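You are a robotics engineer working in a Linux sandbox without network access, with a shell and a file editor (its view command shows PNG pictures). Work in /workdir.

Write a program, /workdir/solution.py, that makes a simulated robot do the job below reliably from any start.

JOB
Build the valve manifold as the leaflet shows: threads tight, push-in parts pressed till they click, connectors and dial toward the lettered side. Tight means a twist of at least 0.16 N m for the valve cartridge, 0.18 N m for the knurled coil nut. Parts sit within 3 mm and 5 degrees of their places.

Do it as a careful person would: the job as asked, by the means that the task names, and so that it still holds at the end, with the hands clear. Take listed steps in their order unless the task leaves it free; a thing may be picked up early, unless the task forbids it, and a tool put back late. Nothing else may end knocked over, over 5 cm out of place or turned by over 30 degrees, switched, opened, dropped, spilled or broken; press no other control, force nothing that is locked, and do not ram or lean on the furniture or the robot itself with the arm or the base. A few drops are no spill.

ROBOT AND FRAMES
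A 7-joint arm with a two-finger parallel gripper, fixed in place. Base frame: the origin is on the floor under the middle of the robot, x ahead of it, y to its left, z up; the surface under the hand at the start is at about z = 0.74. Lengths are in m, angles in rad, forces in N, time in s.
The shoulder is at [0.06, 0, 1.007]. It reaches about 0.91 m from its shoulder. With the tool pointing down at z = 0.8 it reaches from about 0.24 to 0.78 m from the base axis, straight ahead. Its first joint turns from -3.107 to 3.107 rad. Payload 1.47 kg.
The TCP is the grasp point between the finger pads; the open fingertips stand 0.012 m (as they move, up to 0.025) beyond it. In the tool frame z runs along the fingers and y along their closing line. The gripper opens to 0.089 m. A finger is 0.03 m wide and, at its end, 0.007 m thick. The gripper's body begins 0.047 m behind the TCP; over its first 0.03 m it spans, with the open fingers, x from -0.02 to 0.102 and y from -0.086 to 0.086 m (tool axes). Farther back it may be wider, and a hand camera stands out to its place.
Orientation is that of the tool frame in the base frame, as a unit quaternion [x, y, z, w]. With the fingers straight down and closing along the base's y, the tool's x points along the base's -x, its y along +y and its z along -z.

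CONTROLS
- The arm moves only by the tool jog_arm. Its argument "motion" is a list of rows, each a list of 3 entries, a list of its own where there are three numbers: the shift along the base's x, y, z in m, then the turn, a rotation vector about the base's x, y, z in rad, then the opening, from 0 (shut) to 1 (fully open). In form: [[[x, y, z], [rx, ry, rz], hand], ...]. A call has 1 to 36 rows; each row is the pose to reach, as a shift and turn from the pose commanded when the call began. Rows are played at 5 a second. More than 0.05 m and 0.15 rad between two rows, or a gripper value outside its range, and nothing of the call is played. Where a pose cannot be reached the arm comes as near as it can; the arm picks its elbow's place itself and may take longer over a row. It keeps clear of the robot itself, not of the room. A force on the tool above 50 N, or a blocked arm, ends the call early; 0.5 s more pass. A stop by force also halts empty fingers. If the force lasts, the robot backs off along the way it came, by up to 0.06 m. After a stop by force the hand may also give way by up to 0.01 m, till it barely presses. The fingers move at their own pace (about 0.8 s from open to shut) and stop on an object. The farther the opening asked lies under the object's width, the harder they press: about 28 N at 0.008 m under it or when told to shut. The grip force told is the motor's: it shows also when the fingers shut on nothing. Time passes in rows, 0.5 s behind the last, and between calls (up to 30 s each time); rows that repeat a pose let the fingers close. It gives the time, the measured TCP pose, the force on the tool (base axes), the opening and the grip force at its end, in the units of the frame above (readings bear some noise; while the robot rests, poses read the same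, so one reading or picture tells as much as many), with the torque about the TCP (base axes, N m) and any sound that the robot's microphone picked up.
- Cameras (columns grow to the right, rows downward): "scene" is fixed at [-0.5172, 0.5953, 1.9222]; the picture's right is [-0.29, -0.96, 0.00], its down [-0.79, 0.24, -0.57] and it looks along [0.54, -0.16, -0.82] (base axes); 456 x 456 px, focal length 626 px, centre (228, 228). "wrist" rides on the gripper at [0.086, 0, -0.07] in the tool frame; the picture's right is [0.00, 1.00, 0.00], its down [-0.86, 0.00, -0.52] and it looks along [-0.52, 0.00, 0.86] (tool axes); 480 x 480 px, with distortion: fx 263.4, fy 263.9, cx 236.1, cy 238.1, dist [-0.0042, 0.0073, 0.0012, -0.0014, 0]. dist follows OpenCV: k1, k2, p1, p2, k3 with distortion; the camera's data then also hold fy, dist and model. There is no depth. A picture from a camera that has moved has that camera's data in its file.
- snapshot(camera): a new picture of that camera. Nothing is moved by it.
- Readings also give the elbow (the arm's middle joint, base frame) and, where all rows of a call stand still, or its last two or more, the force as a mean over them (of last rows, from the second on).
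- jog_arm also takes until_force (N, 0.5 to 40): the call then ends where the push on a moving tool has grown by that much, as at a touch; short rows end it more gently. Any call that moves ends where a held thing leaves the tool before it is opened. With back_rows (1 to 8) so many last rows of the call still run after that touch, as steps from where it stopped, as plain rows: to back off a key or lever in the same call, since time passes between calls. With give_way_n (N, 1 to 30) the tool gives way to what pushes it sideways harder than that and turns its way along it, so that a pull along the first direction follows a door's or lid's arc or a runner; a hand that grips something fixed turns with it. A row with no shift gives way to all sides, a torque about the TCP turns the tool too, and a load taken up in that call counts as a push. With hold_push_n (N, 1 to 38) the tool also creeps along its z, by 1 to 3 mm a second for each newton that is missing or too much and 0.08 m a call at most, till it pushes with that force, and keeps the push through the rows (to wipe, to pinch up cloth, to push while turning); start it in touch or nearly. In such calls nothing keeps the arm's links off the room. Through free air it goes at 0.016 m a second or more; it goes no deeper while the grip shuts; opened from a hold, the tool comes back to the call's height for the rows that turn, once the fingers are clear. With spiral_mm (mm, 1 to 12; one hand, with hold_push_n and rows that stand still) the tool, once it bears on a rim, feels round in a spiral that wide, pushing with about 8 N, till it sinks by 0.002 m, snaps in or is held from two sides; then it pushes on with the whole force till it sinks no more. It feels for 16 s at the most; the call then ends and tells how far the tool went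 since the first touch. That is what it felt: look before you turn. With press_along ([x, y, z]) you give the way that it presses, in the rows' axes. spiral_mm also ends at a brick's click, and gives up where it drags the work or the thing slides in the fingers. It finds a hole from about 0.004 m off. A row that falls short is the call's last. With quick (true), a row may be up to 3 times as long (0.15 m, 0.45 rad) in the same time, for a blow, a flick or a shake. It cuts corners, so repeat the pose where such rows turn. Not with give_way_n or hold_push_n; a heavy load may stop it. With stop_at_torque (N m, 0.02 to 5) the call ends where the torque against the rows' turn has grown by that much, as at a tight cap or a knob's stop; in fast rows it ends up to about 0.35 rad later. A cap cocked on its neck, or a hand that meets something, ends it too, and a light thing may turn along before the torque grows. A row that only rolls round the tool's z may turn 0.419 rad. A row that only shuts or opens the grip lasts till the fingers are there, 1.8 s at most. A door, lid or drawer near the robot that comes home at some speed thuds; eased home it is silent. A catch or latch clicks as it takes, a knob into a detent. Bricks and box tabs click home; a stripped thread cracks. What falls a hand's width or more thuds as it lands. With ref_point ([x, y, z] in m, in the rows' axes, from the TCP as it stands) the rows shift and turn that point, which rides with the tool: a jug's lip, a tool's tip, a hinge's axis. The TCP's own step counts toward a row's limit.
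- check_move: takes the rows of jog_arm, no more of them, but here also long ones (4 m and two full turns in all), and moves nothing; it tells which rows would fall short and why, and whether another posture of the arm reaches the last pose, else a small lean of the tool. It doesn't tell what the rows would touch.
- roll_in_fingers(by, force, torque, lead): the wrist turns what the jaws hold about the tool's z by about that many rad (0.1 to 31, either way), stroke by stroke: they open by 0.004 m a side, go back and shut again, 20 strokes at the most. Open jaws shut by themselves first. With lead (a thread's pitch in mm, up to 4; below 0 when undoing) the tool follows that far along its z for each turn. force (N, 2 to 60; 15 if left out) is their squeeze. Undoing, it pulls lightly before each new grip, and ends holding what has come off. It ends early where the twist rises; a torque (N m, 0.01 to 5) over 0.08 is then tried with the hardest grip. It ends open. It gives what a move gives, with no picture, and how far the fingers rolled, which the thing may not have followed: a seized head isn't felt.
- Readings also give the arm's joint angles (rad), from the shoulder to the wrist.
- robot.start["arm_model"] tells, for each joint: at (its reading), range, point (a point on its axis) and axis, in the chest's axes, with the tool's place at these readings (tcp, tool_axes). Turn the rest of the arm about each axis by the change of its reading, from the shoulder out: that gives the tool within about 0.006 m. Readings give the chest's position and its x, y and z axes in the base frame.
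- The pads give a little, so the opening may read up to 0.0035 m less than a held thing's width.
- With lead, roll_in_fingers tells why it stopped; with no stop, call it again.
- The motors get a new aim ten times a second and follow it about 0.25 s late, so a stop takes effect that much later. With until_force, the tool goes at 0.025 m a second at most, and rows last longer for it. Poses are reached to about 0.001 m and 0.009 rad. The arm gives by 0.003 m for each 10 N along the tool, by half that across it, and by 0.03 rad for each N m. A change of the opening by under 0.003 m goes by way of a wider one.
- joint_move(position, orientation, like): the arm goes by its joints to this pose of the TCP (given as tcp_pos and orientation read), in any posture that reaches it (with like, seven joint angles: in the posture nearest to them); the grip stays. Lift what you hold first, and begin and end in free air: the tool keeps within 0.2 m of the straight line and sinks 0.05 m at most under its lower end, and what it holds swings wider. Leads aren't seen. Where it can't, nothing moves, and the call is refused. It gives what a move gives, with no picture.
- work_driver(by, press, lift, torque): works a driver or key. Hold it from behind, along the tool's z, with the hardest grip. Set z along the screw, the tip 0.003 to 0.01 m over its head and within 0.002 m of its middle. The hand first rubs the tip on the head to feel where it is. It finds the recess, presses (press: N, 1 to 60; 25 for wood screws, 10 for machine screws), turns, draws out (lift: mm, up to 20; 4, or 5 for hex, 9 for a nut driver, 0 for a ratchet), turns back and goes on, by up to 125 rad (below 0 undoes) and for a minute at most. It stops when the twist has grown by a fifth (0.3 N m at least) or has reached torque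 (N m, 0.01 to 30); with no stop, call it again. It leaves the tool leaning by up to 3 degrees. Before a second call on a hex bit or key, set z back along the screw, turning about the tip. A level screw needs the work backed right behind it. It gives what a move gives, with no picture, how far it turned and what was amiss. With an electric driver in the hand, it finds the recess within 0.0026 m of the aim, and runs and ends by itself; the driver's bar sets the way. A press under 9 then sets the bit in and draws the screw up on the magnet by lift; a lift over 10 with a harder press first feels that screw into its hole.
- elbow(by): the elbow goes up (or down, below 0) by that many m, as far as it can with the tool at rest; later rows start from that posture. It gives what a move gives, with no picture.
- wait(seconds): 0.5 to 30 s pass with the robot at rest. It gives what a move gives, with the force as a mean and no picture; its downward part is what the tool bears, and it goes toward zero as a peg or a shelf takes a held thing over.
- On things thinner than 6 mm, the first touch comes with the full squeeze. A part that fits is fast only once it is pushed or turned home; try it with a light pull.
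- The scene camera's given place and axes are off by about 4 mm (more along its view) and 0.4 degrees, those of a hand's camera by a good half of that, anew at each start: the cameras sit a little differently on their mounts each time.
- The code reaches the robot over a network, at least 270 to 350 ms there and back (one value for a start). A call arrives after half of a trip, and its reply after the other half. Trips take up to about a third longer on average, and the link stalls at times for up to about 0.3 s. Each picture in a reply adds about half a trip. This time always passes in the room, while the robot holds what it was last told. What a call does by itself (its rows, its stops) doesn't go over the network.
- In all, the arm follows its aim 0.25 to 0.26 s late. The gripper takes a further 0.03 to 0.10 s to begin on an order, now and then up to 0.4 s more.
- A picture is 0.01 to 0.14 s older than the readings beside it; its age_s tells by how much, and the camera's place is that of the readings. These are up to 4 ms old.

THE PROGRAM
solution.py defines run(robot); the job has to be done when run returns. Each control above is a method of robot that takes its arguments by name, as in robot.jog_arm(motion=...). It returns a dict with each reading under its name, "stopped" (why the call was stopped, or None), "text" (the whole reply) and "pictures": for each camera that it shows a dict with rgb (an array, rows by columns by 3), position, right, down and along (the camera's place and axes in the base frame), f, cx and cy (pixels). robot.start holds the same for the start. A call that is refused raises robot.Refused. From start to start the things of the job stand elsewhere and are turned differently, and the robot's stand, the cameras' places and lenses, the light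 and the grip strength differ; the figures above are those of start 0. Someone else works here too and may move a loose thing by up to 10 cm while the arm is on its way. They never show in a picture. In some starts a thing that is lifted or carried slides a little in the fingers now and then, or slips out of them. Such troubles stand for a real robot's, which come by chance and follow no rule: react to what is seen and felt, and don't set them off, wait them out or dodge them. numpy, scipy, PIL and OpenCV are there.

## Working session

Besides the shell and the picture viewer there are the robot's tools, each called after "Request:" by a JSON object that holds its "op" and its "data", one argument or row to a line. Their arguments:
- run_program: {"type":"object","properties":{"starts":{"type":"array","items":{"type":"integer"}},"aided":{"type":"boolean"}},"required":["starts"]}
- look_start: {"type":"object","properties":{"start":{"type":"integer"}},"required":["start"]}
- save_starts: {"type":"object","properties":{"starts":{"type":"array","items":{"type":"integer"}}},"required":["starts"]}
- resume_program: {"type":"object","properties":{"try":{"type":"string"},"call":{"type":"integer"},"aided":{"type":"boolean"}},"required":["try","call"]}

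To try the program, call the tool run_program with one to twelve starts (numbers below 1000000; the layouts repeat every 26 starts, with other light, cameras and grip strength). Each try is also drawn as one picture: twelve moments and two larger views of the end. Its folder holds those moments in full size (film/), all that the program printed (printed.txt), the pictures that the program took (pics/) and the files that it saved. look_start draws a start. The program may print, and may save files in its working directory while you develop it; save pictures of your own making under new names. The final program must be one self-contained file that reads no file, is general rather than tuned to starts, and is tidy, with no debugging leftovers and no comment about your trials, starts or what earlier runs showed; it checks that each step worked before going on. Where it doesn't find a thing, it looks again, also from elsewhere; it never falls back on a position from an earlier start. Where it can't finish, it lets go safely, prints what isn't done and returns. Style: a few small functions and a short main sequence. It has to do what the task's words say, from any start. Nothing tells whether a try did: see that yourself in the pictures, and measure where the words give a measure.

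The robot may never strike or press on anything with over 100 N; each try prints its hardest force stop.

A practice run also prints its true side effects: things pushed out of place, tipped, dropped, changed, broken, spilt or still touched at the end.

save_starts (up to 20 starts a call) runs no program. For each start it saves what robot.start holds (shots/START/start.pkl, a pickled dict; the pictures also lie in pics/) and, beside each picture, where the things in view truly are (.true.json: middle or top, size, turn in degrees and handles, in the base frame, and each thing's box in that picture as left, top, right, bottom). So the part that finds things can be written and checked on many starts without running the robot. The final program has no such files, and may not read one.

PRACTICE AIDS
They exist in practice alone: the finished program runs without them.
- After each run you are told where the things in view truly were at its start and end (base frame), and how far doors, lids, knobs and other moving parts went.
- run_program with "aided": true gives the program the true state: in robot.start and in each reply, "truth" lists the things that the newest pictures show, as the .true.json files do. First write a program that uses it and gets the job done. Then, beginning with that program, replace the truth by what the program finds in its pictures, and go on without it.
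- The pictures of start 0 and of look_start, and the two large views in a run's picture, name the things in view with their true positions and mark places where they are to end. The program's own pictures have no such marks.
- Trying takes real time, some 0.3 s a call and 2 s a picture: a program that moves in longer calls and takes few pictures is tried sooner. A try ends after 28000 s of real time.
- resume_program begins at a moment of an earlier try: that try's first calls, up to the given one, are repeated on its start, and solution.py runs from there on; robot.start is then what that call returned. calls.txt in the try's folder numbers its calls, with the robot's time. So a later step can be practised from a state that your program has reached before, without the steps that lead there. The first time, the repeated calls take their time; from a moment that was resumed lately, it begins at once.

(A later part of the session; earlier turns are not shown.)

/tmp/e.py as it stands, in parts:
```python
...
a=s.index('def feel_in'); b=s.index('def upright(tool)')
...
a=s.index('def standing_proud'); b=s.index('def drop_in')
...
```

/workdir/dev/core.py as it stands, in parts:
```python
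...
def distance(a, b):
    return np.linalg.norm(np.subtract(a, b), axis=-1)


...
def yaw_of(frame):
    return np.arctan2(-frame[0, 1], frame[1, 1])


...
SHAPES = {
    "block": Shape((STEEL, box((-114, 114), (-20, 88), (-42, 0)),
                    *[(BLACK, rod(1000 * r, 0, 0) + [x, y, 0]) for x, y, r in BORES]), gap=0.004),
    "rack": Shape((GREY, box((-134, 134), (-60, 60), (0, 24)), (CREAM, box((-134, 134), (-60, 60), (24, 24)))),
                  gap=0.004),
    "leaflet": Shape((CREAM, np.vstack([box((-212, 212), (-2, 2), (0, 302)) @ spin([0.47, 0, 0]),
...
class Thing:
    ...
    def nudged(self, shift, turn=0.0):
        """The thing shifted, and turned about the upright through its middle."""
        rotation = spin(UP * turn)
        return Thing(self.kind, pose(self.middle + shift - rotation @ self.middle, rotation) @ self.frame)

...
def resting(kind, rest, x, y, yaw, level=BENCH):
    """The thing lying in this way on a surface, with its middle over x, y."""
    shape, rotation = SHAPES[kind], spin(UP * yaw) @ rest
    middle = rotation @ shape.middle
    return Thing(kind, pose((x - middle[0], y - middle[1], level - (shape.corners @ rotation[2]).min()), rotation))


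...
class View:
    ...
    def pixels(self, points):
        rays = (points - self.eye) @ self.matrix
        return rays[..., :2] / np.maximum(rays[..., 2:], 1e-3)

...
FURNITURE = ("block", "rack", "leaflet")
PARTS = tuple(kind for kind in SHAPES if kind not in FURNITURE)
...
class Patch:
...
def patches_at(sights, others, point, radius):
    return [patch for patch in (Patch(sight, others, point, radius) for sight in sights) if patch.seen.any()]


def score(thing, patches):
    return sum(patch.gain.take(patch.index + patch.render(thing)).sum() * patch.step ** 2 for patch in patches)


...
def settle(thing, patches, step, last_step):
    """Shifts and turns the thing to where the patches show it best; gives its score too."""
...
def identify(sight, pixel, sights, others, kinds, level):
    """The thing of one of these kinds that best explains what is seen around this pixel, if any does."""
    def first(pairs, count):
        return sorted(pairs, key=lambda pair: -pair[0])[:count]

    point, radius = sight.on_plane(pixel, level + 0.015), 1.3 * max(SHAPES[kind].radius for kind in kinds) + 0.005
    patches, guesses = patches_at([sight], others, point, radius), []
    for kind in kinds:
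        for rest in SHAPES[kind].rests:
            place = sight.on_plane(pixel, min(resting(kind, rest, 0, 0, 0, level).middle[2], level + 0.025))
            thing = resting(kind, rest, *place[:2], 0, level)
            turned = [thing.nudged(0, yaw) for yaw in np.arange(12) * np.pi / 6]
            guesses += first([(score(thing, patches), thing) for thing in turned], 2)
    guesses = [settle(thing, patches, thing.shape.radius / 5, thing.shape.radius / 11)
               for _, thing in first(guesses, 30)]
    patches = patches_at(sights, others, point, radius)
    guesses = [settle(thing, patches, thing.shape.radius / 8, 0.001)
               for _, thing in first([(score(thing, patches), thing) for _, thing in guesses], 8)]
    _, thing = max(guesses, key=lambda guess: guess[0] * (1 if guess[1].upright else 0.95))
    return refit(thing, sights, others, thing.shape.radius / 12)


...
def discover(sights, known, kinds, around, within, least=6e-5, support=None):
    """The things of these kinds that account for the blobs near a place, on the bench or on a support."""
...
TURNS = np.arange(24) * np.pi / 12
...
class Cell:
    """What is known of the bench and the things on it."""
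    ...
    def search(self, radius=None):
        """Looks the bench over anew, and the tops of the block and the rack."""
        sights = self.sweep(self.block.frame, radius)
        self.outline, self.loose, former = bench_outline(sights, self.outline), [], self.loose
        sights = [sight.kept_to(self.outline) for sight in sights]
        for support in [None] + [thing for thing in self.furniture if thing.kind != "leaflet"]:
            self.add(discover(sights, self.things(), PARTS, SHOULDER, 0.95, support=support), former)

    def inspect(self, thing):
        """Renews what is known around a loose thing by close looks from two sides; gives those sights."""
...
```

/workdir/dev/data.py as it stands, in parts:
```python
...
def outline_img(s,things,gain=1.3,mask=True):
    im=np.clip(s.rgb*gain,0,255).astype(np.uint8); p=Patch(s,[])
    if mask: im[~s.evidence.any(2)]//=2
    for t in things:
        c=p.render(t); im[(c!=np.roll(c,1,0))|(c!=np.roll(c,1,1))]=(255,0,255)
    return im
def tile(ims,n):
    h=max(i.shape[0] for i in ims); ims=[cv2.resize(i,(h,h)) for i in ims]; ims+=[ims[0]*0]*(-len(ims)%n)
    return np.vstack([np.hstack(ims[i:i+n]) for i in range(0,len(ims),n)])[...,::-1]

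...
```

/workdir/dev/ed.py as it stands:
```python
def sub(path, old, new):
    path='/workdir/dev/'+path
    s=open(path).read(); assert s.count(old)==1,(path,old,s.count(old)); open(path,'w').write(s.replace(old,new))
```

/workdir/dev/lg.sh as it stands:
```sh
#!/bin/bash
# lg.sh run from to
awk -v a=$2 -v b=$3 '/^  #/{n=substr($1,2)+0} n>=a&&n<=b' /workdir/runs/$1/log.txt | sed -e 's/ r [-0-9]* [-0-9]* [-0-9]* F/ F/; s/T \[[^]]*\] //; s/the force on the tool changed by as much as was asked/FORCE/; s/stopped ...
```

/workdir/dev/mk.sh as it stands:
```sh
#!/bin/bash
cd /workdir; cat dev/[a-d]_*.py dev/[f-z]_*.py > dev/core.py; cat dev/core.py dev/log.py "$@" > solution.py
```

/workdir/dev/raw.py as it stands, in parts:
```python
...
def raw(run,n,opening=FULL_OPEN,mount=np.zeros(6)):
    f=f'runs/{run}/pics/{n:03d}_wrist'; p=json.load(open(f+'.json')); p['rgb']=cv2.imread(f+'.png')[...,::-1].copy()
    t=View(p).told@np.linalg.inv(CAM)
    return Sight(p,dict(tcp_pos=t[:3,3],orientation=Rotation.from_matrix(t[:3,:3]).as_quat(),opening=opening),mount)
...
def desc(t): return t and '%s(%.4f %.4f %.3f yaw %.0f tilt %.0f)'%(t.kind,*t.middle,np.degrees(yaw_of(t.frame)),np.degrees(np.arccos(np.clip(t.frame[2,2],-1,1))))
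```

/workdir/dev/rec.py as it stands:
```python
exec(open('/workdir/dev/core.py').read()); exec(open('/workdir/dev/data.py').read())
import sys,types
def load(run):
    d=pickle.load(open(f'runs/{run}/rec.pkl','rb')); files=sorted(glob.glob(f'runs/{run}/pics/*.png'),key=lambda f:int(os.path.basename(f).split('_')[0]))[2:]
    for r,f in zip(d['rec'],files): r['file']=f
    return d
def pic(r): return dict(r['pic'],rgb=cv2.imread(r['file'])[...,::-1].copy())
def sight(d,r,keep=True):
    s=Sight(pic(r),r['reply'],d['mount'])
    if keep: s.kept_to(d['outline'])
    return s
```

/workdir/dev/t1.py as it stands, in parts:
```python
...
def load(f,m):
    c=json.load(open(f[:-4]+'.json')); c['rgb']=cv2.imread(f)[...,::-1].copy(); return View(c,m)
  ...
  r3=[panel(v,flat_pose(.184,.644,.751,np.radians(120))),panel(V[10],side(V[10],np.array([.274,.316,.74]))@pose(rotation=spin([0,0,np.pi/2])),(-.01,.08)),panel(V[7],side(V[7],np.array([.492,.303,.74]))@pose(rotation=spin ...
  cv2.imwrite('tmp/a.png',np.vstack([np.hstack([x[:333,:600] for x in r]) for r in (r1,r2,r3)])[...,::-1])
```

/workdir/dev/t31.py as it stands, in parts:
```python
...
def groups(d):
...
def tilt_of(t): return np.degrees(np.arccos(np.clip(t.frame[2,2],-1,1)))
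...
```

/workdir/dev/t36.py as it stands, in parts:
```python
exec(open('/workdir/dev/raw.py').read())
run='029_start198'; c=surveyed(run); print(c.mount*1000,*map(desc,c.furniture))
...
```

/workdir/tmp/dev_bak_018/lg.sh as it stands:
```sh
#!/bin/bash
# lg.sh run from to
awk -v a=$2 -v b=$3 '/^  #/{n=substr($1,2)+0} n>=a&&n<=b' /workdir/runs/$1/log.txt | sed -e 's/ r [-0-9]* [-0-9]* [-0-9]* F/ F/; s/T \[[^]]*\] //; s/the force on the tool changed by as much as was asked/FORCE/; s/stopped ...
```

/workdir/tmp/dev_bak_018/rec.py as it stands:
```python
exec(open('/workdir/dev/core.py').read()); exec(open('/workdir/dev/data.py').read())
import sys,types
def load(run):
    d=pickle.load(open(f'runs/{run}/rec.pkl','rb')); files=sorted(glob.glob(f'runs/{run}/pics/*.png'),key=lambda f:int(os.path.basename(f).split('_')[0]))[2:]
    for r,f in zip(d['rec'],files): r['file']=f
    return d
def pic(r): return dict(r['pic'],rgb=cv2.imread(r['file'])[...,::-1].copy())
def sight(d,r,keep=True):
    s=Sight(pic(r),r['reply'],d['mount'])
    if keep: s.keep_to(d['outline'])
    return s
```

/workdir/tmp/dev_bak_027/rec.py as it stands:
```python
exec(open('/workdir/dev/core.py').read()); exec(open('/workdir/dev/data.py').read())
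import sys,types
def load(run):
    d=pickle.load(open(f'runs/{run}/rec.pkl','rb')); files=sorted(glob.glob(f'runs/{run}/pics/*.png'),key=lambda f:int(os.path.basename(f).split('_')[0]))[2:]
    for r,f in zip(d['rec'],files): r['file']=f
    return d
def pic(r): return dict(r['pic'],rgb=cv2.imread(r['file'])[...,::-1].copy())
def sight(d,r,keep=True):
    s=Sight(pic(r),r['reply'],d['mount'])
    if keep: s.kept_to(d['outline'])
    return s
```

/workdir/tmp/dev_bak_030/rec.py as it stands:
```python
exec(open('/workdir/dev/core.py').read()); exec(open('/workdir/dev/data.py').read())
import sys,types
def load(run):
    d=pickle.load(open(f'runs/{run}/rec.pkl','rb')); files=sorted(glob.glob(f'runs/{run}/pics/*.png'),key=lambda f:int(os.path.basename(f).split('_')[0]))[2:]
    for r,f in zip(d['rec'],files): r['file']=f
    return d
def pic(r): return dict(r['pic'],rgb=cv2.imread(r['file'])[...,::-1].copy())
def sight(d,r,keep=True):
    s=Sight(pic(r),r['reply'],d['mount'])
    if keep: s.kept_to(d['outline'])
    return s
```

```bash
cd /workdir; cat > dev/t48.py <<'EOF'
exec(open('/workdir/dev/raw.py').read())
run='031_start179'; d=load(run); R={r['n']:r for r in d['rec']}; ims=[]
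for lo,hi,truth in ((452,466,(.6405,.1405,75)),(485,498,(.6443,.1454,-80))):
    ns=[k for k in R if lo<k<=hi and 'sweep' not in R[k]['who']]; print(ns)
    things=[Thing(k,f) for k,f in R[ns[-1]]['things']]; g=min(things,key=lambda t:distance(t.middle[:2],(.64,.14))); oth=[t for t in things if t is not g]
    S=[sight(d,R[n]) for n in ns]
    for sel in (S[:2],S):
        P=patches_at(sel,oth,g.middle,.03)
        best=max((settle(resting('stopper',SHAPES['stopper'].rests[1],*g.middle[:2],y),P,.004,.0002) for y in TURNS),key=lambda p:p[0])
        inv=settle(g,P,.002,.0002); print(inv[0],desc(inv[1]),best[0],desc(best[1]))
    for t in (g,best[1]):
      for s in S:
        u,v=s.pixels(g.middle).astype(int); ims.append(cv2.resize(outline_img(s,[t])[v-35:v+35,u-35:u+35],(210,210),interpolation=cv2.INTER_NEAREST))
cv2.imwrite('tmp/a.png',tile(ims,6))
EOF
python dev/t48.py
```

```text
[456, 460, 466]
99234 stopper(0.6402 0.1414 0.752 yaw 171 tilt 180) 117214 stopper(0.6398 0.1388 0.749 yaw 75 tilt 90)
144711 stopper(0.6402 0.1420 0.752 yaw 160 tilt 180) 195579 stopper(0.6398 0.1391 0.749 yaw 76 tilt 90)
[489, 493, 498]
95573 stopper(0.6443 0.1454 0.752 yaw 13 tilt 180) 113310 stopper(0.6439 0.1423 0.749 yaw 78 tilt 90)
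135937 stopper(0.6443 0.1454 0.752 yaw 24 tilt 180) 166374 stopper(0.6439 0.1420 0.749 yaw 80 tilt 90)
```

View /workdir/tmp/a.png

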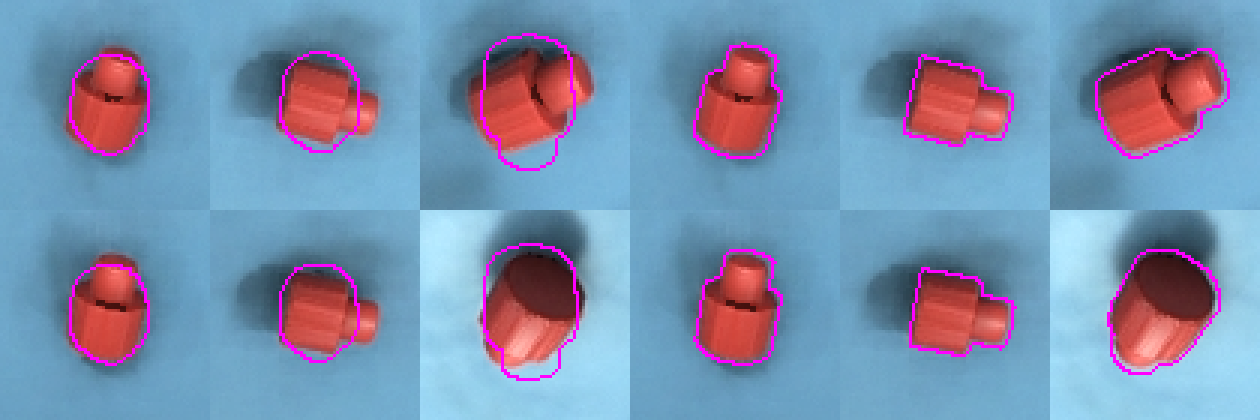

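```bash
cd /workdir; cat > dev/t49.py <<'EOF'
exec(open('/workdir/dev/raw.py').read())
run='031_start179'; d=load(run); R={r['n']:r for r in d['rec']}
things=[Thing(k,f) for k,f in R[466]['things']]; g=min(things,key=lambda t:distance(t.middle[:2],(.64,.14))); oth=[t for t in things if t is not g]
S=[sight(d,R[n]) for n in (456,460)]
old=settle
def settle(t,P,a,b):
    r=old(t,P,a,b)
    if t.kind=='stopper' or len(P)>1: print(len(P),desc(t),score(t,P),'->',desc(r[1]),r[0])
    return r
print([desc(t) for t in discover(S,oth,PARTS,g.middle,.13)])
EOF
python dev/t49.py; cat dev/t31.py
```

```text
1 stopper(0.6406 0.1402 0.752 yaw 30 tilt 180) 48236 -> stopper(0.6410 0.1425 0.752 yaw 39 tilt 180) 51352
1 stopper(0.6406 0.1402 0.752 yaw 120 tilt 180) 48236 -> stopper(0.6401 0.1412 0.752 yaw 137 tilt 180) 51680
1 stopper(0.6406 0.1413 0.749 yaw -90 tilt 90) 47260 -> stopper(0.6406 0.1428 0.749 yaw -90 tilt 90) 48504
1 stopper(0.6406 0.1402 0.751 yaw -0 tilt 0) 46904 -> stopper(0.6406 0.1373 0.751 yaw -9 tilt 0) 51908
1 stopper(0.6406 0.1402 0.751 yaw 90 tilt 0) 46904 -> stopper(0.6406 0.1373 0.751 yaw 81 tilt 0) 51908
1 stopper(0.6406 0.1413 0.749 yaw -120 tilt 90) 45536 -> stopper(0.6406 0.1413 0.749 yaw -103 tilt 90) 46248
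2 stopper(0.6401 0.1412 0.752 yaw 137 tilt 180) 99184 -> stopper(0.6401 0.1412 0.752 yaw 137 tilt 180) 99184
2 stopper(0.6410 0.1425 0.752 yaw 39 tilt 180) 94392 -> stopper(0.6395 0.1413 0.752 yaw 60 tilt 180) 97392
2 stopper(0.6406 0.1428 0.749 yaw -90 tilt 90) 91068 -> stopper(0.6406 0.1428 0.749 yaw -90 tilt 90) 91068
2 stopper(0.6406 0.1413 0.749 yaw -103 tilt 90) 90996 -> stopper(0.6406 0.1413 0.749 yaw -92 tilt 90) 92636
2 stopper(0.6406 0.1373 0.751 yaw -9 tilt 0) 85268 -> stopper(0.6408 0.1391 0.751 yaw -9 tilt 0) 92000
2 stopper(0.6406 0.1373 0.751 yaw 81 tilt 0) 85268 -> stopper(0.6408 0.1391 0.751 yaw 81 tilt 0) 92000
2 poppet(0.6406 0.1426 0.747 yaw -39 tilt 90) 3484 -> poppet(0.6406 0.1426 0.747 yaw -39 tilt 90) 3484
2 poppet(0.6406 0.1426 0.747 yaw 150 tilt 90) 3068 -> poppet(0.6432 0.1438 0.747 yaw 118 tilt 90) 4236
2 stopper(0.6401 0.1412 0.752 yaw 137 tilt 180) 97991 -> stopper(0.6401 0.1412 0.752 yaw 148 tilt 180) 98688
2 stopper(0.6401 0.1412 0.752 yaw 148 tilt 180) 98688 -> stopper(0.6402 0.1414 0.752 yaw 148 tilt 180) 98798
['stopper(0.6402 0.1414 0.752 yaw 148 tilt 180)']
exec(open('/workdir/dev/rec.py').read())
import time
from multiprocessing import Pool
if os.environ.get('X'): exec(open(os.environ['X']).read())
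def groups(d):
    out=[]; last=None
    for r in d['rec']:
        if 'inspect' in r['who'] and r['truth'] is not None:
            t=tool_pose(r['reply']); 
            k=(BENCH+.012-t[2,3])/t[2,2]; p=t[:3,3]+k*t[:3,2]
            if last and len(last[1])==1 and distance(last[0],p)<.035 and r['n']-last[1][0]['n']<9: last[1].append(r)
            else: last=(p,[r]); out.append(last)
    return out
def tilt_of(t): return np.degrees(np.arccos(np.clip(t.frame[2,2],-1,1)))
def one(run):
    d=load(run); msgs=[]; cnt=0
    for p,rs in groups(d):
        T=[Thing(*t) for t in rs[0]['things']]; fur=[t for t in T if t.kind in FURNITURE]
        rest=[t for t in T if t.kind not in FURNITURE]
        truth={ (u['name'],tuple(u['centre'])):u for r in rs for u in r['truth'] if u['name'].split()[-1] in KIND}.values()
        if ONLY and not any(u['tilt']>5 and distance(u['centre'][:2],p[:2])<.03 for u in truth): continue
        thing=min(rest,key=lambda t:distance(t.middle[:2],p[:2])); sights=[sight(d,r) for r in rs]
        cell=Cell(None); cell.furniture=fur; cell.outline=d['outline']
        cell.fitted=[t for t in rest if t.middle[2]>.78 and distance(t.middle[:2],fur[0].middle[:2])<.125]; cell.loose=[t for t in rest if t not in cell.fitted]
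        if thing not in cell.loose: continue
        it=iter(sights+[None]); cell.look_closely=lambda tool:next(it); n=iter(range(2))
        cell.planner=lambda:types.SimpleNamespace(look_pose=lambda *a:1 if next(n)<len(sights) else None)
        cell.inspect(thing); cnt+=1
        for u in truth:
            if distance(u['centre'][:2],thing.middle[:2])<.02:
                k=u['name'].split()[-1]; f=min(cell.loose,key=lambda f:distance(f.middle[:2],u['centre'][:2])); e=1000*distance(f.middle[:2],u['centre'][:2])
                bad=f.kind!=k or abs(tilt_of(f)-u['tilt'])>15 or e>(2.5 if k not in('coil','gauge') or u['tilt']<5 else 6)
                if not bad and k in('coil','gauge','connector') and u['tilt']<3:
                    m=180 if k=='connector' else 360; y=(np.degrees(yaw_of(f.frame))-u['yaw']+90+m/2)%m-m/2; bad=abs(y)>6
                if bad: msgs.append(f"{run} {[r['n'] for r in rs]} {k} {u['centre']} y{u['yaw']} t{u['tilt']} -> {f.kind} y{np.degrees(yaw_of(f.frame)):.0f} t{tilt_of(f):.0f} e{e:.1f}")
    return cnt,msgs
ONLY=os.environ.get('ONLY')
if __name__=='__main__':
    runs=sorted(os.path.basename(os.path.dirname(f)) for a in sys.argv[1:] for f in glob.glob(f'runs/{a}*/rec.pkl')); t=time.time()
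    with Pool(2) as P: R=P.map(one,runs,1)
    for c,m in R: print(*m,sep='\n') if m else 0
    print(sum(c for c,_ in R),'looks',sum(len(m) for _,m in R),'bad','%.0fs'%(time.time()-t))
```

```bash
cd /workdir; cp dev/core.py tmp/core_031.py; python - <<'EOF'
exec(open('/workdir/dev/ed.py').read())
sub('d_sight.py','''            guesses += first([(score(thing, patches), thing) for thing in turned], 2)
''','''            guesses += first([(score(thing, patches), thing) for thing in turned], 2)
            if abs(rest[2, 2]) < 0.5:       # from one side, a lying thing may look much the same end for end
                guesses.append((guesses[-2][0], guesses[-2][1].nudged(0, np.pi)))
''')
sub('d_sight.py','first(guesses, 30)]','first(guesses, 38)]')
sub('d_sight.py','for _, thing in guesses], 8)]','for _, thing in guesses], 10)]')
EOF
dev/mk.sh; cat > dev/t50.py <<'EOF'
__name__='x'; exec(open('/workdir/dev/t31.py').read().replace(" and r['truth'] is not None","")); __name__='__main__'
import re
src=open('tmp/core_031.py').read(); new=identify; exec(re.search(r'def identify.*?(?=\ndef )',src,re.S)[0]); oldid=identify
def desc(t): return t and '%s(%.4f %.4f yaw %.0f tilt %.0f)'%(t.kind,*t.middle[:2],np.degrees(yaw_of(t.frame)),tilt_of(t))
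def two(run):
    global identify
    d=load(run); msgs=[]; cnt=0
    for p,rs in groups(d):
        res=[]; sights=[sight(d,r) for r in rs]
        for identify in (oldid,new):
            T=[Thing(*t) for t in rs[0]['things']]; fur=[t for t in T if t.kind in FURNITURE]; rest=[t for t in T if t.kind not in FURNITURE]
            thing=min(rest,key=lambda t:distance(t.middle[:2],p[:2]))
            cell=Cell(None); cell.furniture=fur; cell.outline=d['outline']
            cell.fitted=[t for t in rest if t.middle[2]>.78 and distance(t.middle[:2],fur[0].middle[:2])<.125]; cell.loose=[t for t in rest if t not in cell.fitted]
            if thing not in cell.loose: break
            it=iter(sights+[None]); cell.look_closely=lambda tool:next(it); n=iter(range(2))
            cell.planner=lambda:types.SimpleNamespace(look_pose=lambda *a:1 if next(n)<len(sights) else None)
            cell.inspect(thing); res.append([t for t in cell.loose if distance(t.middle,thing.middle)<.13])
        else:
            cnt+=1; a,b=res
            if len(a)!=len(b) or any(x.kind!=y.kind or abs(tilt_of(x)-tilt_of(y))>5 or distance(x.middle,y.middle)>.001 for x,y in zip(a,b)): msgs.append(f"{run} {rs[0]['n']} {[desc(x) for x in a]} -> {[desc(x) for x in b]}")
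    return cnt,msgs
runs=sorted(os.path.basename(os.path.dirname(f)) for f in glob.glob('runs/031*/rec.pkl'))
with Pool(2) as P:
    for c,m in P.imap(two,runs): print(c,*m,sep='\n',flush=True)
EOF
OMP_NUM_THREADS=1 timeout 560 python dev/t50.py
```

```text
30
031_start179 456 ['coil(0.5130 0.1616 yaw -133 tilt 0)', 'nut(0.7673 0.1179 yaw 107 tilt 0)', 'stopper(0.6402 0.1414 yaw 148 tilt 180)'] -> ['coil(0.5130 0.1616 yaw -133 tilt 0)', 'nut(0.7673 0.1179 yaw 107 tilt 0)', 'stopper(0.6398 0.1387 yaw 75 tilt 90)']
031_start179 489 ['nut(0.7678 0.1178 yaw 15 tilt 0)', 'stopper(0.6443 0.1454 yaw 13 tilt 180)'] -> ['nut(0.7678 0.1178 yaw 15 tilt 0)', 'stopper(0.6441 0.1422 yaw 80 tilt 90)']
22
20
21
```

```bash
cd /workdir; for r in 179 184; do grep -m1 -B14 -A60 "^TROUBLE the part does not come" runs/031_start$r/log.txt | grep "^INSPECT\|^PICK\|close_on\|^TROUBLE\|^SEARCH" | sed 's/\(coil\|connector\|gauge\|nut\|bung\|stopper\|cartridge\)([^)]*) *//g' | cut -c1-200 | head -6; echo; done; dev/lg.sh 031_start179 697 702 190
dev/mk.sh; cp dev/core.py solution.py; awk 'length>120' solution.py; python -m pyflakes solution.py 2>/dev/null; grep -n "open(\|pickle\|print(" solution.py; wc -l solution.py
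```

```text
INSPECT poppet(0.3627 0.2752 0.751 yaw 71 tilt 0) 2 -> poppet(0.3634 0.2746 0.751 yaw -25 tilt 0) 
PICK poppet(0.3634 0.2746 0.751 yaw -25 tilt 0) width 0.0136 play 0.006 lean 0.00 to poppet(0.4362 0.3421 0.784 yaw -15 tilt 0)
  #180  453.7 jog<grip<close_on<pick [0.3638, 0.274, 0.7768] e 0.8 -0.3 0.8 r -3 1 4 F [0.41, -0.23, -0.1] T [0.03, -0.07, -0.02] w 0.0 22.4  
TROUBLE the part does not come with the fingers
SEARCH poppet(0.0219 0.5784 0.751 yaw 72 tilt 0) poppet(0.4195 0.2266 0.751 yaw 69 tilt 0)
INSPECT poppet(0.4195 0.2266 0.751 yaw 69 tilt 0) 2 -> poppet(0.4198 0.2271 0.751 yaw 65 tilt 0) 

INSPECT strainer(0.5527 -0.2719 0.749 yaw 157 tilt 0) 2 -> strainer(0.5523 -0.2711 0.749 yaw 37 tilt 0) 
PICK strainer(0.5523 -0.2711 0.749 yaw 37 tilt 0) width 0.016399999999999998 play 0.006 lean 0.00 to strainer(0.5133 0.1090 0.784 yaw 75 tilt 0)
  #61  109.6 jog<grip<close_on<pick [0.5521, -0.2716, 0.774] e -0.1 -0.4 0.0 r 2 -0 -3 F [0.02, 0.12, 0.25] T [0.0, 0.04, 0.01] w 0.0003 22.2  
TROUBLE the part does not come with the fingers
SEARCH strainer(0.5622 -0.2193 0.749 yaw 40 tilt 0) strainer(0.3803 -0.4403 0.749 yaw 135 tilt 0) poppet(0.5740 0.3626 0.751 yaw 135 tilt 0) poppet(0.6207 0.1867 0.751 yaw 140 tilt 0)
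INSPECT strainer(0.5622 -0.2193 0.749 yaw 40 tilt 0) 2 -> strainer(0.5619 -0.2186 0.749 yaw 22 tilt 0) 

  #697 1379.1 feel_to<pick<fetch [0.4422, 0.2432, 0.7675] e -0.3 -0.8 -0.3 F [0.8, -0.3, 0.4] w 0.0437 0.2  
  #698 1380.6 grip<close_on<pick [0.4422, 0.2432, 0.7678] e -0.3 -0.8 0.0 F [-0.18, -0.16, -0.26] w 0.0275 28.0  
  #699 1382.2 feel_to<pick<fetch [0.4426, 0.2442, 0.782] e 0.1 0.2 -0.8 F [-0.3, 0.0, -0.4] w 0.0275 27.5  
  #700 1383.6 go<pick<fetch [0.4414, 0.2438, 0.8336] e -1.1 -0.2 0.8 F [-0.3, 0.1, -0.4] w 0.0275 27.9  
  #701 1384.9 go<pick<fetch [0.4843, 0.255, 0.833] e 0.9 0.0 0.2 F [-0.6, 0.4, -0.2] w 0.0033 2.0  
  #702 1387.2 note<go<pick [0.4839, 0.2553, 0.8332] e 0.0 0.0 0.0 F [-0.03, -0.11, -0.09] w 0.0 22.9  
TROUBLE the part slipped in the fingers
1349:            print(f"Trouble with the {subject}: {trouble}.")
1361:    print("Not fitted: " + ", ".join(step.kind for step, _ in to_do) if to_do else "The manifold is built.")
1361 solution.py
```

Request:
{"op": "run_program", "data": {
  "starts": [235,239,240,242,244,246,247,251,253,257]
}}

```text
start 235: the program ran to its end; ended at 1667 s after 710 calls; force stops 0; side effects: none; picture: runs/032_start235/film.png
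truly, at the start (base frame, m): gauze strainer middle [0.466, 0.129, 0.749], turned 84.0 degrees; solenoid coil middle [0.473, 0.541, 0.76], turned -84.0 degrees; gauze strainer middle [0.49, 0.166, 0.749], turned -104.0 degrees; solenoid coil middle [0.763, 0.043, 0.76], turned 10.0 degrees; steel poppet middle [0.248, 0.651, 0.751], turned 140.0 degrees; steel poppet middle [0.144, 0.417, 0.751], turned 25.0 degrees; valve cartridge middle [0.294, 0.316, 0.778], turned -19.0 degrees; knurled coil nut middle [0.588, 0.426, 0.747], turned 132.0 degrees; coil connector middle [0.611, 0.093, 0.757], turned -99.0 degrees; valve cartridge middle [0.361, 0.554, 0.778], turned -93.0 degrees; knurled coil nut middle [0.556, 0.268, 0.747], turned 128.0 degrees; coil connector middle [0.76, 0.468, 0.757], turned 125.0 degrees; brass bung middle [0.233, 0.361, 0.752], turned 31.0 degrees; brass bung middle [0.197, 0.465, 0.752], turned -105.0 degrees; red dust stopper middle [0.035, 0.643, 0.751], turned 133.0 degrees; red dust stopper middle [0.291, 0.46, 0.751], turned -138.0 degrees
truly, at the end (base frame, m): solenoid coil middle [0.379, 0.461, 0.814], turned -44.0 degrees; solenoid coil middle [0.434, 0.408, 0.814], turned -45.0 degrees; valve cartridge middle [0.39, 0.472, 0.804], turned -14.0 degrees; knurled coil nut middle [0.39, 0.472, 0.842], turned 58.0 degrees; coil connector middle [0.42, 0.394, 0.832], turned -44.0 degrees; valve cartridge middle [0.445, 0.419, 0.804], turned -111.0 degrees; knurled coil nut middle [0.445, 0.419, 0.842], turned 84.0 degrees; coil connector middle [0.365, 0.447, 0.832], turned 136.0 degrees; brass bung middle [0.436, 0.341, 0.784], turned 10.0 degrees; brass bung middle [0.469, 0.309, 0.784], turned -131.0 degrees; red dust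 stopper middle [0.403, 0.373, 0.785], turned 38.0 degrees; red dust stopper middle [0.337, 0.437, 0.785], turned 152.0 degrees; red dust stopper middle [0.37, 0.405, 0.785], turned -39.0 degrees; small pressure gauge middle [0.502, 0.363, 0.803], turned -44.0 degrees; machined manifold block middle [0.426, 0.397, 0.761], turned -44.0 degrees; leaflet middle [0.584, 0.676, 0.873], turned -48.0 degrees
Trouble with the nut: the part does not come with the fingers.
The manifold is built.

start 239: the program ran to its end; ended at 1763 s after 792 calls; force stops 0; side effects: none; picture: runs/032_start239/film.png
truly, at the start (base frame, m): gauze strainer middle [0.726, -0.073, 0.749], turned -15.0 degrees; solenoid coil middle [0.702, 0.005, 0.76], turned 89.0 degrees; gauze strainer middle [0.675, -0.052, 0.749], turned 12.0 degrees; solenoid coil middle [0.66, -0.163, 0.76], turned -105.0 degrees; steel poppet middle [0.474, 0.021, 0.751], turned -26.0 degrees; steel poppet middle [0.418, 0.441, 0.751], turned -26.0 degrees; valve cartridge middle [0.398, 0.304, 0.778], turned 68.0 degrees; knurled coil nut middle [0.425, -0.174, 0.747], turned 77.0 degrees; coil connector middle [0.518, -0.11, 0.757], turned 171.0 degrees; valve cartridge middle [0.743, 0.191, 0.778], turned 34.0 degrees; knurled coil nut middle [0.756, -0.273, 0.747], turned -21.0 degrees; coil connector middle [0.404, -0.312, 0.757], turned 104.0 degrees; brass bung middle [0.434, 0.511, 0.752], turned 22.0 degrees; brass bung middle [0.663, 0.261, 0.752], turned -56.0 degrees; red dust stopper middle [0.477, 0.471, 0.751], turned 29.0 degrees; red dust stopper middle [0.476, 0.271, 0.751], turned -39.0 degrees
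truly, at the end (base frame, m): solenoid coil middle [0.598, 0.082, 0.814], turned -90.0 degrees; solenoid coil middle [0.598, 0.158, 0.814], turned -90.0 degrees; valve cartridge middle [0.613, 0.082, 0.804], turned 48.0 degrees; knurled coil nut middle [0.613, 0.158, 0.842], turned 59.0 degrees; coil connector middle [0.578, 0.158, 0.833], turned -90.0 degrees; valve cartridge middle [0.613, 0.158, 0.804], turned 71.0 degrees; knurled coil nut middle [0.613, 0.082, 0.842], turned -61.0 degrees; coil connector middle [0.578, 0.082, 0.832], turned 90.0 degrees; brass bung middle [0.551, -0.012, 0.786], turned -33.0 degrees; brass bung middle [0.551, 0.034, 0.784], turned -81.0 degrees; red dust stopper middle [0.551, 0.08, 0.785], turned 37.0 degrees; red dust stopper middle [0.551, 0.126, 0.785], turned -33.0 degrees; red dust stopper middle [0.551, 0.172, 0.785], turned 177.0 degrees; small pressure gauge middle [0.613, 0.002, 0.803], turned -90.0 degrees; machined manifold block middle [0.585, 0.08, 0.761], turned -90.0 degrees; leaflet middle [0.884, 0.119, 0.873], turned -92.0 degrees
Trouble with the coil: the part slipped in the fingers.
Trouble with the coil: the part is no longer where it was.
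The manifold is built.

start 240: the program ran to its end; ended at 1690 s after 710 calls; force stops 0; side effects: none; picture: runs/032_start240/film.png
truly, at the start (base frame, m): gauze strainer middle [0.509, 0.417, 0.749], turned 97.0 degrees; solenoid coil middle [0.312, 0.279, 0.76], turned 28.0 degrees; gauze strainer middle [0.504, 0.282, 0.749], turned 179.0 degrees; solenoid coil middle [0.453, 0.458, 0.76], turned 120.0 degrees; steel poppet middle [0.221, 0.415, 0.751], turned 167.0 degrees; steel poppet middle [0.113, 0.339, 0.751], turned 133.0 degrees; valve cartridge middle [-0.031, 0.588, 0.778], turned 93.0 degrees; knurled coil nut middle [0.545, 0.078, 0.747], turned -67.0 degrees; coil connector middle [0.572, 0.306, 0.757], turned 117.0 degrees; valve cartridge middle [0.252, 0.711, 0.778], turned -66.0 degrees; knurled coil nut middle [0.367, 0.21, 0.747], turned 13.0 degrees; coil connector middle [0.397, 0.157, 0.757], turned 147.0 degrees; brass bung middle [0.235, 0.315, 0.752], turned 150.0 degrees; brass bung middle [0.345, 0.621, 0.752], turned -76.0 degrees; red dust stopper middle [0.098, 0.443, 0.751], turned 24.0 degrees; red dust stopper middle [0.219, 0.369, 0.751], turned -24.0 degrees
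truly, at the end (base frame, m): solenoid coil middle [0.365, 0.41, 0.814], turned -46.0 degrees; solenoid coil middle [0.312, 0.464, 0.814], turned -45.0 degrees; valve cartridge middle [0.376, 0.42, 0.804], turned 60.0 degrees; knurled coil nut middle [0.376, 0.42, 0.842], turned -78.0 degrees; coil connector middle [0.297, 0.449, 0.832], turned 135.0 degrees; valve cartridge middle [0.322, 0.474, 0.804], turned -56.0 degrees; knurled coil nut middle [0.322, 0.474, 0.842], turned -22.0 degrees; coil connector middle [0.35, 0.396, 0.832], turned 135.0 degrees; brass bung middle [0.365, 0.342, 0.784], turned 136.0 degrees; brass bung middle [0.398, 0.309, 0.784], turned -119.0 degrees; red dust stopper middle [0.333, 0.375, 0.785], turned -2.0 degrees; red dust stopper middle [0.301, 0.407, 0.785], turned -35.0 degrees; red dust stopper middle [0.268, 0.44, 0.785], turned 31.0 degrees; small pressure gauge middle [0.432, 0.363, 0.803], turned -46.0 degrees; machined manifold block middle [0.357, 0.399, 0.761], turned -45.0 degrees; leaflet middle [0.568, 0.616, 0.873], turned -44.0 degrees
Trouble with the poppet: the part does not come with the fingers.
The manifold is built.

start 242: the program ran to its end; ended at 1471 s after 652 calls; force stops 0; side effects: none; picture: runs/032_start242/film.png
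truly, at the start (base frame, m): gauze strainer middle [0.401, 0.108, 0.749], turned 40.0 degrees; solenoid coil middle [0.398, 0.515, 0.76], turned -34.0 degrees; gauze strainer middle [0.376, 0.24, 0.749], turned 31.0 degrees; solenoid coil middle [0.691, 0.114, 0.76], turned 131.0 degrees; steel poppet middle [0.269, 0.213, 0.751], turned -126.0 degrees; steel poppet middle [0.141, 0.718, 0.751], turned 84.0 degrees; valve cartridge middle [0.216, 0.364, 0.778], turned 136.0 degrees; knurled coil nut middle [0.702, 0.027, 0.747], turned -170.0 degrees; coil connector middle [0.623, 0.156, 0.757], turned 174.0 degrees; valve cartridge middle [0.0, 0.53, 0.778], turned 43.0 degrees; knurled coil nut middle [0.482, 0.202, 0.747], turned -129.0 degrees; coil connector middle [0.563, -0.052, 0.757], turned 88.0 degrees; brass bung middle [0.06, 0.668, 0.752], turned 169.0 degrees; brass bung middle [0.001, 0.612, 0.752], turned -107.0 degrees; red dust stopper middle [0.236, 0.615, 0.751], turned -126.0 degrees; red dust stopper middle [0.245, 0.297, 0.751], turned 76.0 degrees
truly, at the end (base frame, m): solenoid coil middle [0.346, 0.428, 0.814], turned -45.0 degrees; solenoid coil middle [0.4, 0.375, 0.814], turned -45.0 degrees; valve cartridge middle [0.357, 0.439, 0.804], turned 135.0 degrees; knurled coil nut middle [0.411, 0.385, 0.842], turned 165.0 degrees; coil connector middle [0.386, 0.361, 0.832], turned 135.0 degrees; valve cartridge middle [0.411, 0.385, 0.804], turned -13.0 degrees; knurled coil nut middle [0.357, 0.439, 0.842], turned -150.0 degrees; coil connector middle [0.332, 0.414, 0.832], turned 135.0 degrees; brass bung middle [0.401, 0.307, 0.784], turned 81.0 degrees; brass bung middle [0.433, 0.275, 0.784], turned 146.0 degrees; red dust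 stopper middle [0.336, 0.372, 0.785], turned -146.0 degrees; red dust stopper middle [0.303, 0.405, 0.785], turned 73.0 degrees; red dust stopper middle [0.368, 0.34, 0.785], turned -111.0 degrees; small pressure gauge middle [0.467, 0.329, 0.803], turned -44.0 degrees; machined manifold block middle [0.392, 0.364, 0.761], turned -45.0 degrees; leaflet middle [0.696, 0.494, 0.873], turned -33.0 degrees
The manifold is built.

start 244: the program ran to its end; ended at 1563 s after 687 calls; force stops 0; side effects: none; picture: runs/032_start244/film.png
truly, at the start (base frame, m): gauze strainer middle [0.719, 0.254, 0.749], turned 72.0 degrees; solenoid coil middle [0.285, 0.232, 0.76], turned 143.0 degrees; gauze strainer middle [0.663, 0.099, 0.749], turned -6.0 degrees; solenoid coil middle [0.577, 0.296, 0.76], turned 123.0 degrees; steel poppet middle [0.332, 0.189, 0.751], turned 46.0 degrees; steel poppet middle [0.385, 0.245, 0.751], turned 72.0 degrees; valve cartridge middle [0.349, 0.573, 0.778], turned -165.0 degrees; knurled coil nut middle [0.322, 0.304, 0.747], turned -118.0 degrees; coil connector middle [0.517, 0.222, 0.757], turned 38.0 degrees; valve cartridge middle [0.053, 0.733, 0.778], turned -164.0 degrees; knurled coil nut middle [0.607, 0.139, 0.747], turned -123.0 degrees; coil connector middle [0.562, 0.09, 0.757], turned -85.0 degrees; brass bung middle [0.194, 0.633, 0.752], turned 127.0 degrees; brass bung middle [0.257, 0.284, 0.752], turned -90.0 degrees; red dust stopper middle [0.299, 0.602, 0.751], turned -64.0 degrees; red dust stopper middle [0.1, 0.473, 0.751], turned 31.0 degrees
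truly, at the end (base frame, m): solenoid coil middle [0.347, 0.428, 0.814], turned -45.0 degrees; solenoid coil middle [0.401, 0.374, 0.814], turned -45.0 degrees; valve cartridge middle [0.357, 0.439, 0.804], turned -164.0 degrees; knurled coil nut middle [0.357, 0.439, 0.842], turned -23.0 degrees; coil connector middle [0.333, 0.414, 0.832], turned 135.0 degrees; valve cartridge middle [0.411, 0.385, 0.804], turned 103.0 degrees; knurled coil nut middle [0.411, 0.385, 0.842], turned -155.0 degrees; coil connector middle [0.386, 0.36, 0.832], turned -45.0 degrees; brass bung middle [0.433, 0.275, 0.784], turned 113.0 degrees; brass bung middle [0.401, 0.307, 0.784], turned -98.0 degrees; red dust stopper middle [0.336, 0.372, 0.785], turned -65.0 degrees; red dust stopper middle [0.368, 0.34, 0.785], turned -4.0 degrees; red dust stopper middle [0.303, 0.405, 0.785], turned 155.0 degrees; small pressure gauge middle [0.467, 0.328, 0.803], turned -45.0 degrees; machined manifold block middle [0.392, 0.364, 0.761], turned -45.0 degrees; leaflet middle [0.594, 0.568, 0.873], turned -48.0 degrees
The manifold is built.

start 246: the program ran to its end; ended at 1683 s after 762 calls; force stops 0; side effects: none; picture: runs/032_start246/film.png
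truly, at the start (base frame, m): gauze strainer middle [0.79, 0.109, 0.749], turned 2.0 degrees; solenoid coil middle [0.595, 0.494, 0.76], turned 46.0 degrees; gauze strainer middle [0.515, 0.175, 0.749], turned 119.0 degrees; solenoid coil middle [0.691, 0.144, 0.76], turned 56.0 degrees; steel poppet middle [0.387, 0.356, 0.751], turned 148.0 degrees; steel poppet middle [0.395, 0.254, 0.751], turned -75.0 degrees; valve cartridge middle [0.211, 0.449, 0.778], turned -137.0 degrees; knurled coil nut middle [0.575, 0.323, 0.747], turned 60.0 degrees; coil connector middle [0.372, 0.312, 0.757], turned 44.0 degrees; valve cartridge middle [0.406, 0.711, 0.778], turned 120.0 degrees; knurled coil nut middle [0.542, 0.125, 0.747], turned 63.0 degrees; coil connector middle [0.708, 0.416, 0.757], turned 75.0 degrees; brass bung middle [0.277, 0.42, 0.752], turned -6.0 degrees; brass bung middle [0.399, 0.636, 0.752], turned -1.0 degrees; red dust stopper middle [0.111, 0.583, 0.751], turned 18.0 degrees; red dust stopper middle [0.153, 0.554, 0.751], turned -37.0 degrees
truly, at the end (base frame, m): solenoid coil middle [0.417, 0.499, 0.814], turned -45.0 degrees; solenoid coil middle [0.471, 0.445, 0.814], turned -45.0 degrees; valve cartridge middle [0.428, 0.51, 0.804], turned -151.0 degrees; knurled coil nut middle [0.428, 0.51, 0.842], turned 25.0 degrees; coil connector middle [0.403, 0.485, 0.832], turned 135.0 degrees; valve cartridge middle [0.481, 0.456, 0.804], turned -126.0 degrees; knurled coil nut middle [0.481, 0.456, 0.842], turned 36.0 degrees; coil connector middle [0.457, 0.431, 0.832], turned 135.0 degrees; brass bung middle [0.472, 0.378, 0.784], turned -31.0 degrees; brass bung middle [0.504, 0.346, 0.784], turned 24.0 degrees; red dust stopper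 middle [0.439, 0.411, 0.785], turned -16.0 degrees; red dust stopper middle [0.406, 0.443, 0.785], turned -73.0 degrees; red dust stopper middle [0.374, 0.476, 0.785], turned -3.0 degrees; small pressure gauge middle [0.538, 0.399, 0.803], turned -43.0 degrees; machined manifold block middle [0.463, 0.435, 0.761], turned -45.0 degrees; leaflet middle [0.652, 0.699, 0.873], turned -38.0 degrees
The manifold is built.

start 247: the program ran to its end; ended at 1964 s after 896 calls; force stops 0; side effects: none; picture: runs/032_start247/film.png
truly, at the start (base frame, m): gauze strainer middle [0.657, -0.171, 0.749], turned -144.0 degrees; solenoid coil middle [0.687, 0.045, 0.76], turned -65.0 degrees; gauze strainer middle [0.392, -0.026, 0.749], turned -145.0 degrees; solenoid coil middle [0.578, -0.132, 0.76], turned 41.0 degrees; steel poppet middle [0.468, 0.221, 0.751], turned -102.0 degrees; steel poppet middle [0.44, 0.182, 0.751], turned 42.0 degrees; valve cartridge middle [0.356, 0.374, 0.778], turned -92.0 degrees; knurled coil nut middle [0.345, 0.15, 0.747], turned 122.0 degrees; coil connector middle [0.405, 0.069, 0.757], turned 123.0 degrees; valve cartridge middle [0.73, 0.388, 0.778], turned 44.0 degrees; knurled coil nut middle [0.479, -0.377, 0.747], turned -165.0 degrees; coil connector middle [0.456, -0.11, 0.757], turned 151.0 degrees; brass bung middle [0.416, 0.266, 0.752], turned -21.0 degrees; brass bung middle [0.353, 0.302, 0.752], turned 171.0 degrees; red dust stopper middle [0.528, 0.53, 0.751], turned -28.0 degrees; red dust stopper middle [0.606, 0.252, 0.75], turned 80.0 degrees
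truly, at the end (base frame, m): solenoid coil middle [0.548, 0.157, 0.814], turned -90.0 degrees; solenoid coil middle [0.548, 0.081, 0.814], turned -90.0 degrees; valve cartridge middle [0.563, 0.158, 0.804], turned -135.0 degrees; knurled coil nut middle [0.563, 0.158, 0.842], turned 43.0 degrees; coil connector middle [0.528, 0.157, 0.832], turned 90.0 degrees; valve cartridge middle [0.563, 0.082, 0.804], turned 47.0 degrees; knurled coil nut middle [0.563, 0.082, 0.842], turned -174.0 degrees; coil connector middle [0.528, 0.082, 0.832], turned 90.0 degrees; brass bung middle [0.501, 0.034, 0.784], turned -39.0 degrees; brass bung middle [0.501, -0.012, 0.784], turned 124.0 degrees; red dust stopper middle [0.501, 0.126, 0.785], turned -155.0 degrees; red dust stopper middle [0.501, 0.08, 0.785], turned -175.0 degrees; red dust stopper middle [0.501, 0.172, 0.785], turned -84.0 degrees; small pressure gauge middle [0.563, 0.002, 0.803], turned -90.0 degrees; machined manifold block middle [0.535, 0.08, 0.761], turned -90.0 degrees; leaflet middle [0.843, 0.122, 0.873], turned -89.0 degrees
Trouble with the bung: the part slipped in the fingers.
Trouble with the coil: the part slipped in the fingers.
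Trouble with the gauge: the part slipped in the fingers.
The manifold is built.

start 251: the program ran to its end; ended at 2330 s after 1087 calls; force stops 0; side effects: none; picture: runs/032_start251/film.png
truly, at the start (base frame, m): gauze strainer middle [0.618, 0.255, 0.749], turned -144.0 degrees; solenoid coil middle [0.696, 0.169, 0.76], turned 114.0 degrees; gauze strainer middle [0.327, 0.353, 0.749], turned -98.0 degrees; solenoid coil middle [0.367, 0.255, 0.76], turned -160.0 degrees; steel poppet middle [0.239, 0.74, 0.751], turned 121.0 degrees; steel poppet middle [0.574, 0.474, 0.751], turned 72.0 degrees; valve cartridge middle [0.115, 0.538, 0.778], turned -40.0 degrees; knurled coil nut middle [0.405, 0.149, 0.747], turned -48.0 degrees; coil connector middle [0.604, 0.04, 0.757], turned -159.0 degrees; valve cartridge middle [0.052, 0.779, 0.778], turned -122.0 degrees; knurled coil nut middle [0.519, 0.163, 0.747], turned -20.0 degrees; coil connector middle [0.459, 0.19, 0.757], turned 104.0 degrees; brass bung middle [0.166, 0.455, 0.75], turned -51.0 degrees; brass bung middle [0.404, 0.554, 0.752], turned 176.0 degrees; red dust stopper middle [0.019, 0.592, 0.751], turned -13.0 degrees; red dust stopper middle [0.178, 0.42, 0.751], turned 107.0 degrees
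truly, at the end (base frame, m): solenoid coil middle [0.433, 0.404, 0.814], turned -46.0 degrees; solenoid coil middle [0.381, 0.459, 0.814], turned -46.0 degrees; valve cartridge middle [0.391, 0.47, 0.804], turned -59.0 degrees; knurled coil nut middle [0.391, 0.47, 0.842], turned -81.0 degrees; coil connector middle [0.419, 0.39, 0.832], turned -47.0 degrees; valve cartridge middle [0.444, 0.415, 0.804], turned -137.0 degrees; knurled coil nut middle [0.444, 0.415, 0.842], turned -156.0 degrees; coil connector middle [0.367, 0.445, 0.832], turned 134.0 degrees; brass bung middle [0.464, 0.304, 0.784], turned -95.0 degrees; brass bung middle [0.432, 0.337, 0.784], turned 164.0 degrees; red dust stopper middle [0.4, 0.37, 0.785], turned -63.0 degrees; red dust stopper middle [0.337, 0.437, 0.785], turned 88.0 degrees; red dust stopper middle [0.369, 0.404, 0.785], turned -165.0 degrees; small pressure gauge middle [0.499, 0.357, 0.803], turned -46.0 degrees; machined manifold block middle [0.425, 0.394, 0.761], turned -46.0 degrees; leaflet middle [0.682, 0.578, 0.873], turned -41.0 degrees
Trouble with the nut: the thread of the nut does not take.
Trouble with the nut: something is in the way of the fingers.
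Trouble with the nut: no nut can be taken.
Trouble with the nut: the part slipped in the fingers.
The manifold is built.

start 253: the program ran to its end; ended at 2086 s after 968 calls; force stops 0; side effects: none; picture: runs/032_start253/film.png
truly, at the start (base frame, m): gauze strainer middle [0.58, -0.015, 0.749], turned -149.0 degrees; solenoid coil middle [0.466, -0.171, 0.76], turned 100.0 degrees; gauze strainer middle [0.673, 0.142, 0.749], turned 133.0 degrees; solenoid coil middle [0.396, -0.06, 0.76], turned -95.0 degrees; steel poppet middle [0.39, 0.263, 0.751], turned -95.0 degrees; steel poppet middle [0.617, 0.045, 0.751], turned -107.0 degrees; valve cartridge middle [0.385, 0.361, 0.778], turned 124.0 degrees; knurled coil nut middle [0.467, -0.111, 0.747], turned 163.0 degrees; coil connector middle [0.463, -0.232, 0.757], turned 95.0 degrees; valve cartridge middle [0.673, 0.255, 0.751], turned 102.0 degrees; knurled coil nut middle [0.633, -0.179, 0.747], turned 88.0 degrees; coil connector middle [0.531, -0.114, 0.757], turned 12.0 degrees; brass bung middle [0.434, 0.109, 0.752], turned 10.0 degrees; brass bung middle [0.353, 0.153, 0.752], turned 10.0 degrees; red dust stopper middle [0.364, 0.304, 0.751], turned 95.0 degrees; red dust stopper middle [0.454, 0.624, 0.751], turned -92.0 degrees
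truly, at the end (base frame, m): solenoid coil middle [0.548, 0.131, 0.814], turned -90.0 degrees; solenoid coil middle [0.548, 0.207, 0.814], turned -90.0 degrees; valve cartridge middle [0.563, 0.207, 0.804], turned 100.0 degrees; knurled coil nut middle [0.563, 0.207, 0.842], turned 133.0 degrees; coil connector middle [0.528, 0.131, 0.832], turned 90.0 degrees; valve cartridge middle [0.563, 0.131, 0.804], turned 72.0 degrees; knurled coil nut middle [0.562, 0.131, 0.842], turned 54.0 degrees; coil connector middle [0.528, 0.207, 0.832], turned 90.0 degrees; brass bung middle [0.5, 0.083, 0.784], turned 13.0 degrees; brass bung middle [0.5, 0.037, 0.784], turned -17.0 degrees; red dust stopper middle [0.501, 0.175, 0.785], turned -143.0 degrees; red dust stopper middle [0.501, 0.221, 0.785], turned -101.0 degrees; red dust stopper middle [0.501, 0.129, 0.785], turned 143.0 degrees; small pressure gauge middle [0.562, 0.051, 0.803], turned -91.0 degrees; machined manifold block middle [0.535, 0.129, 0.761], turned -90.0 degrees; leaflet middle [0.86, 0.015, 0.873], turned -88.0 degrees
Trouble with the cartridge: the part slipped in the fingers.
Trouble with the stopper: the part does not come with the fingers.
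Trouble with the stopper: the part slipped in the fingers.
Trouble with the gauge: the part slipped in the fingers.
The manifold is built.

start 257: the program ran to its end; ended at 1936 s after 875 calls; force stops 0; side effects: none; picture: runs/032_start257/film.png
truly, at the start (base frame, m): gauze strainer middle [0.586, 0.104, 0.749], turned -86.0 degrees; solenoid coil middle [0.735, 0.274, 0.76], turned 132.0 degrees; gauze strainer middle [0.406, 0.214, 0.749], turned -165.0 degrees; solenoid coil middle [0.516, 0.16, 0.76], turned -40.0 degrees; steel poppet middle [0.022, 0.579, 0.751], turned -45.0 degrees; steel poppet middle [0.363, 0.275, 0.751], turned -128.0 degrees; valve cartridge middle [0.479, 0.507, 0.778], turned 103.0 degrees; knurled coil nut middle [0.767, 0.119, 0.747], turned 116.0 degrees; coil connector middle [0.579, 0.314, 0.757], turned 8.0 degrees; valve cartridge middle [0.11, 0.49, 0.778], turned 88.0 degrees; knurled coil nut middle [0.443, 0.245, 0.747], turned -10.0 degrees; coil connector middle [0.35, 0.228, 0.757], turned 3.0 degrees; brass bung middle [0.068, 0.583, 0.752], turned 38.0 degrees; brass bung middle [0.317, 0.286, 0.752], turned -40.0 degrees; red dust stopper middle [0.15, 0.736, 0.751], turned 2.0 degrees; red dust stopper middle [0.023, 0.676, 0.751], turned -57.0 degrees
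truly, at the end (base frame, m): solenoid coil middle [0.436, 0.41, 0.814], turned -45.0 degrees; solenoid coil middle [0.382, 0.463, 0.814], turned -45.0 degrees; valve cartridge middle [0.392, 0.474, 0.804], turned 80.0 degrees; knurled coil nut middle [0.446, 0.42, 0.842], turned 82.0 degrees; coil connector middle [0.368, 0.449, 0.833], turned -45.0 degrees; valve cartridge middle [0.446, 0.421, 0.804], turned 42.0 degrees; knurled coil nut middle [0.392, 0.474, 0.842], turned -47.0 degrees; coil connector middle [0.422, 0.396, 0.832], turned -45.0 degrees; brass bung middle [0.469, 0.31, 0.785], turned -4.0 degrees; brass bung middle [0.436, 0.343, 0.784], turned -47.0 degrees; red dust stopper middle [0.404, 0.375, 0.785], turned -110.0 degrees; red dust stopper middle [0.371, 0.408, 0.785], turned -109.0 degrees; red dust stopper middle [0.339, 0.44, 0.785], turned -133.0 degrees; small pressure gauge middle [0.503, 0.364, 0.803], turned -47.0 degrees; machined manifold block middle [0.428, 0.399, 0.761], turned -45.0 degrees; leaflet middle [0.543, 0.653, 0.873], turned -50.0 degrees
Trouble with the stopper: the part slipped in the fingers.
Trouble with the coil: the part slipped in the fingers.
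The manifold is built.
```

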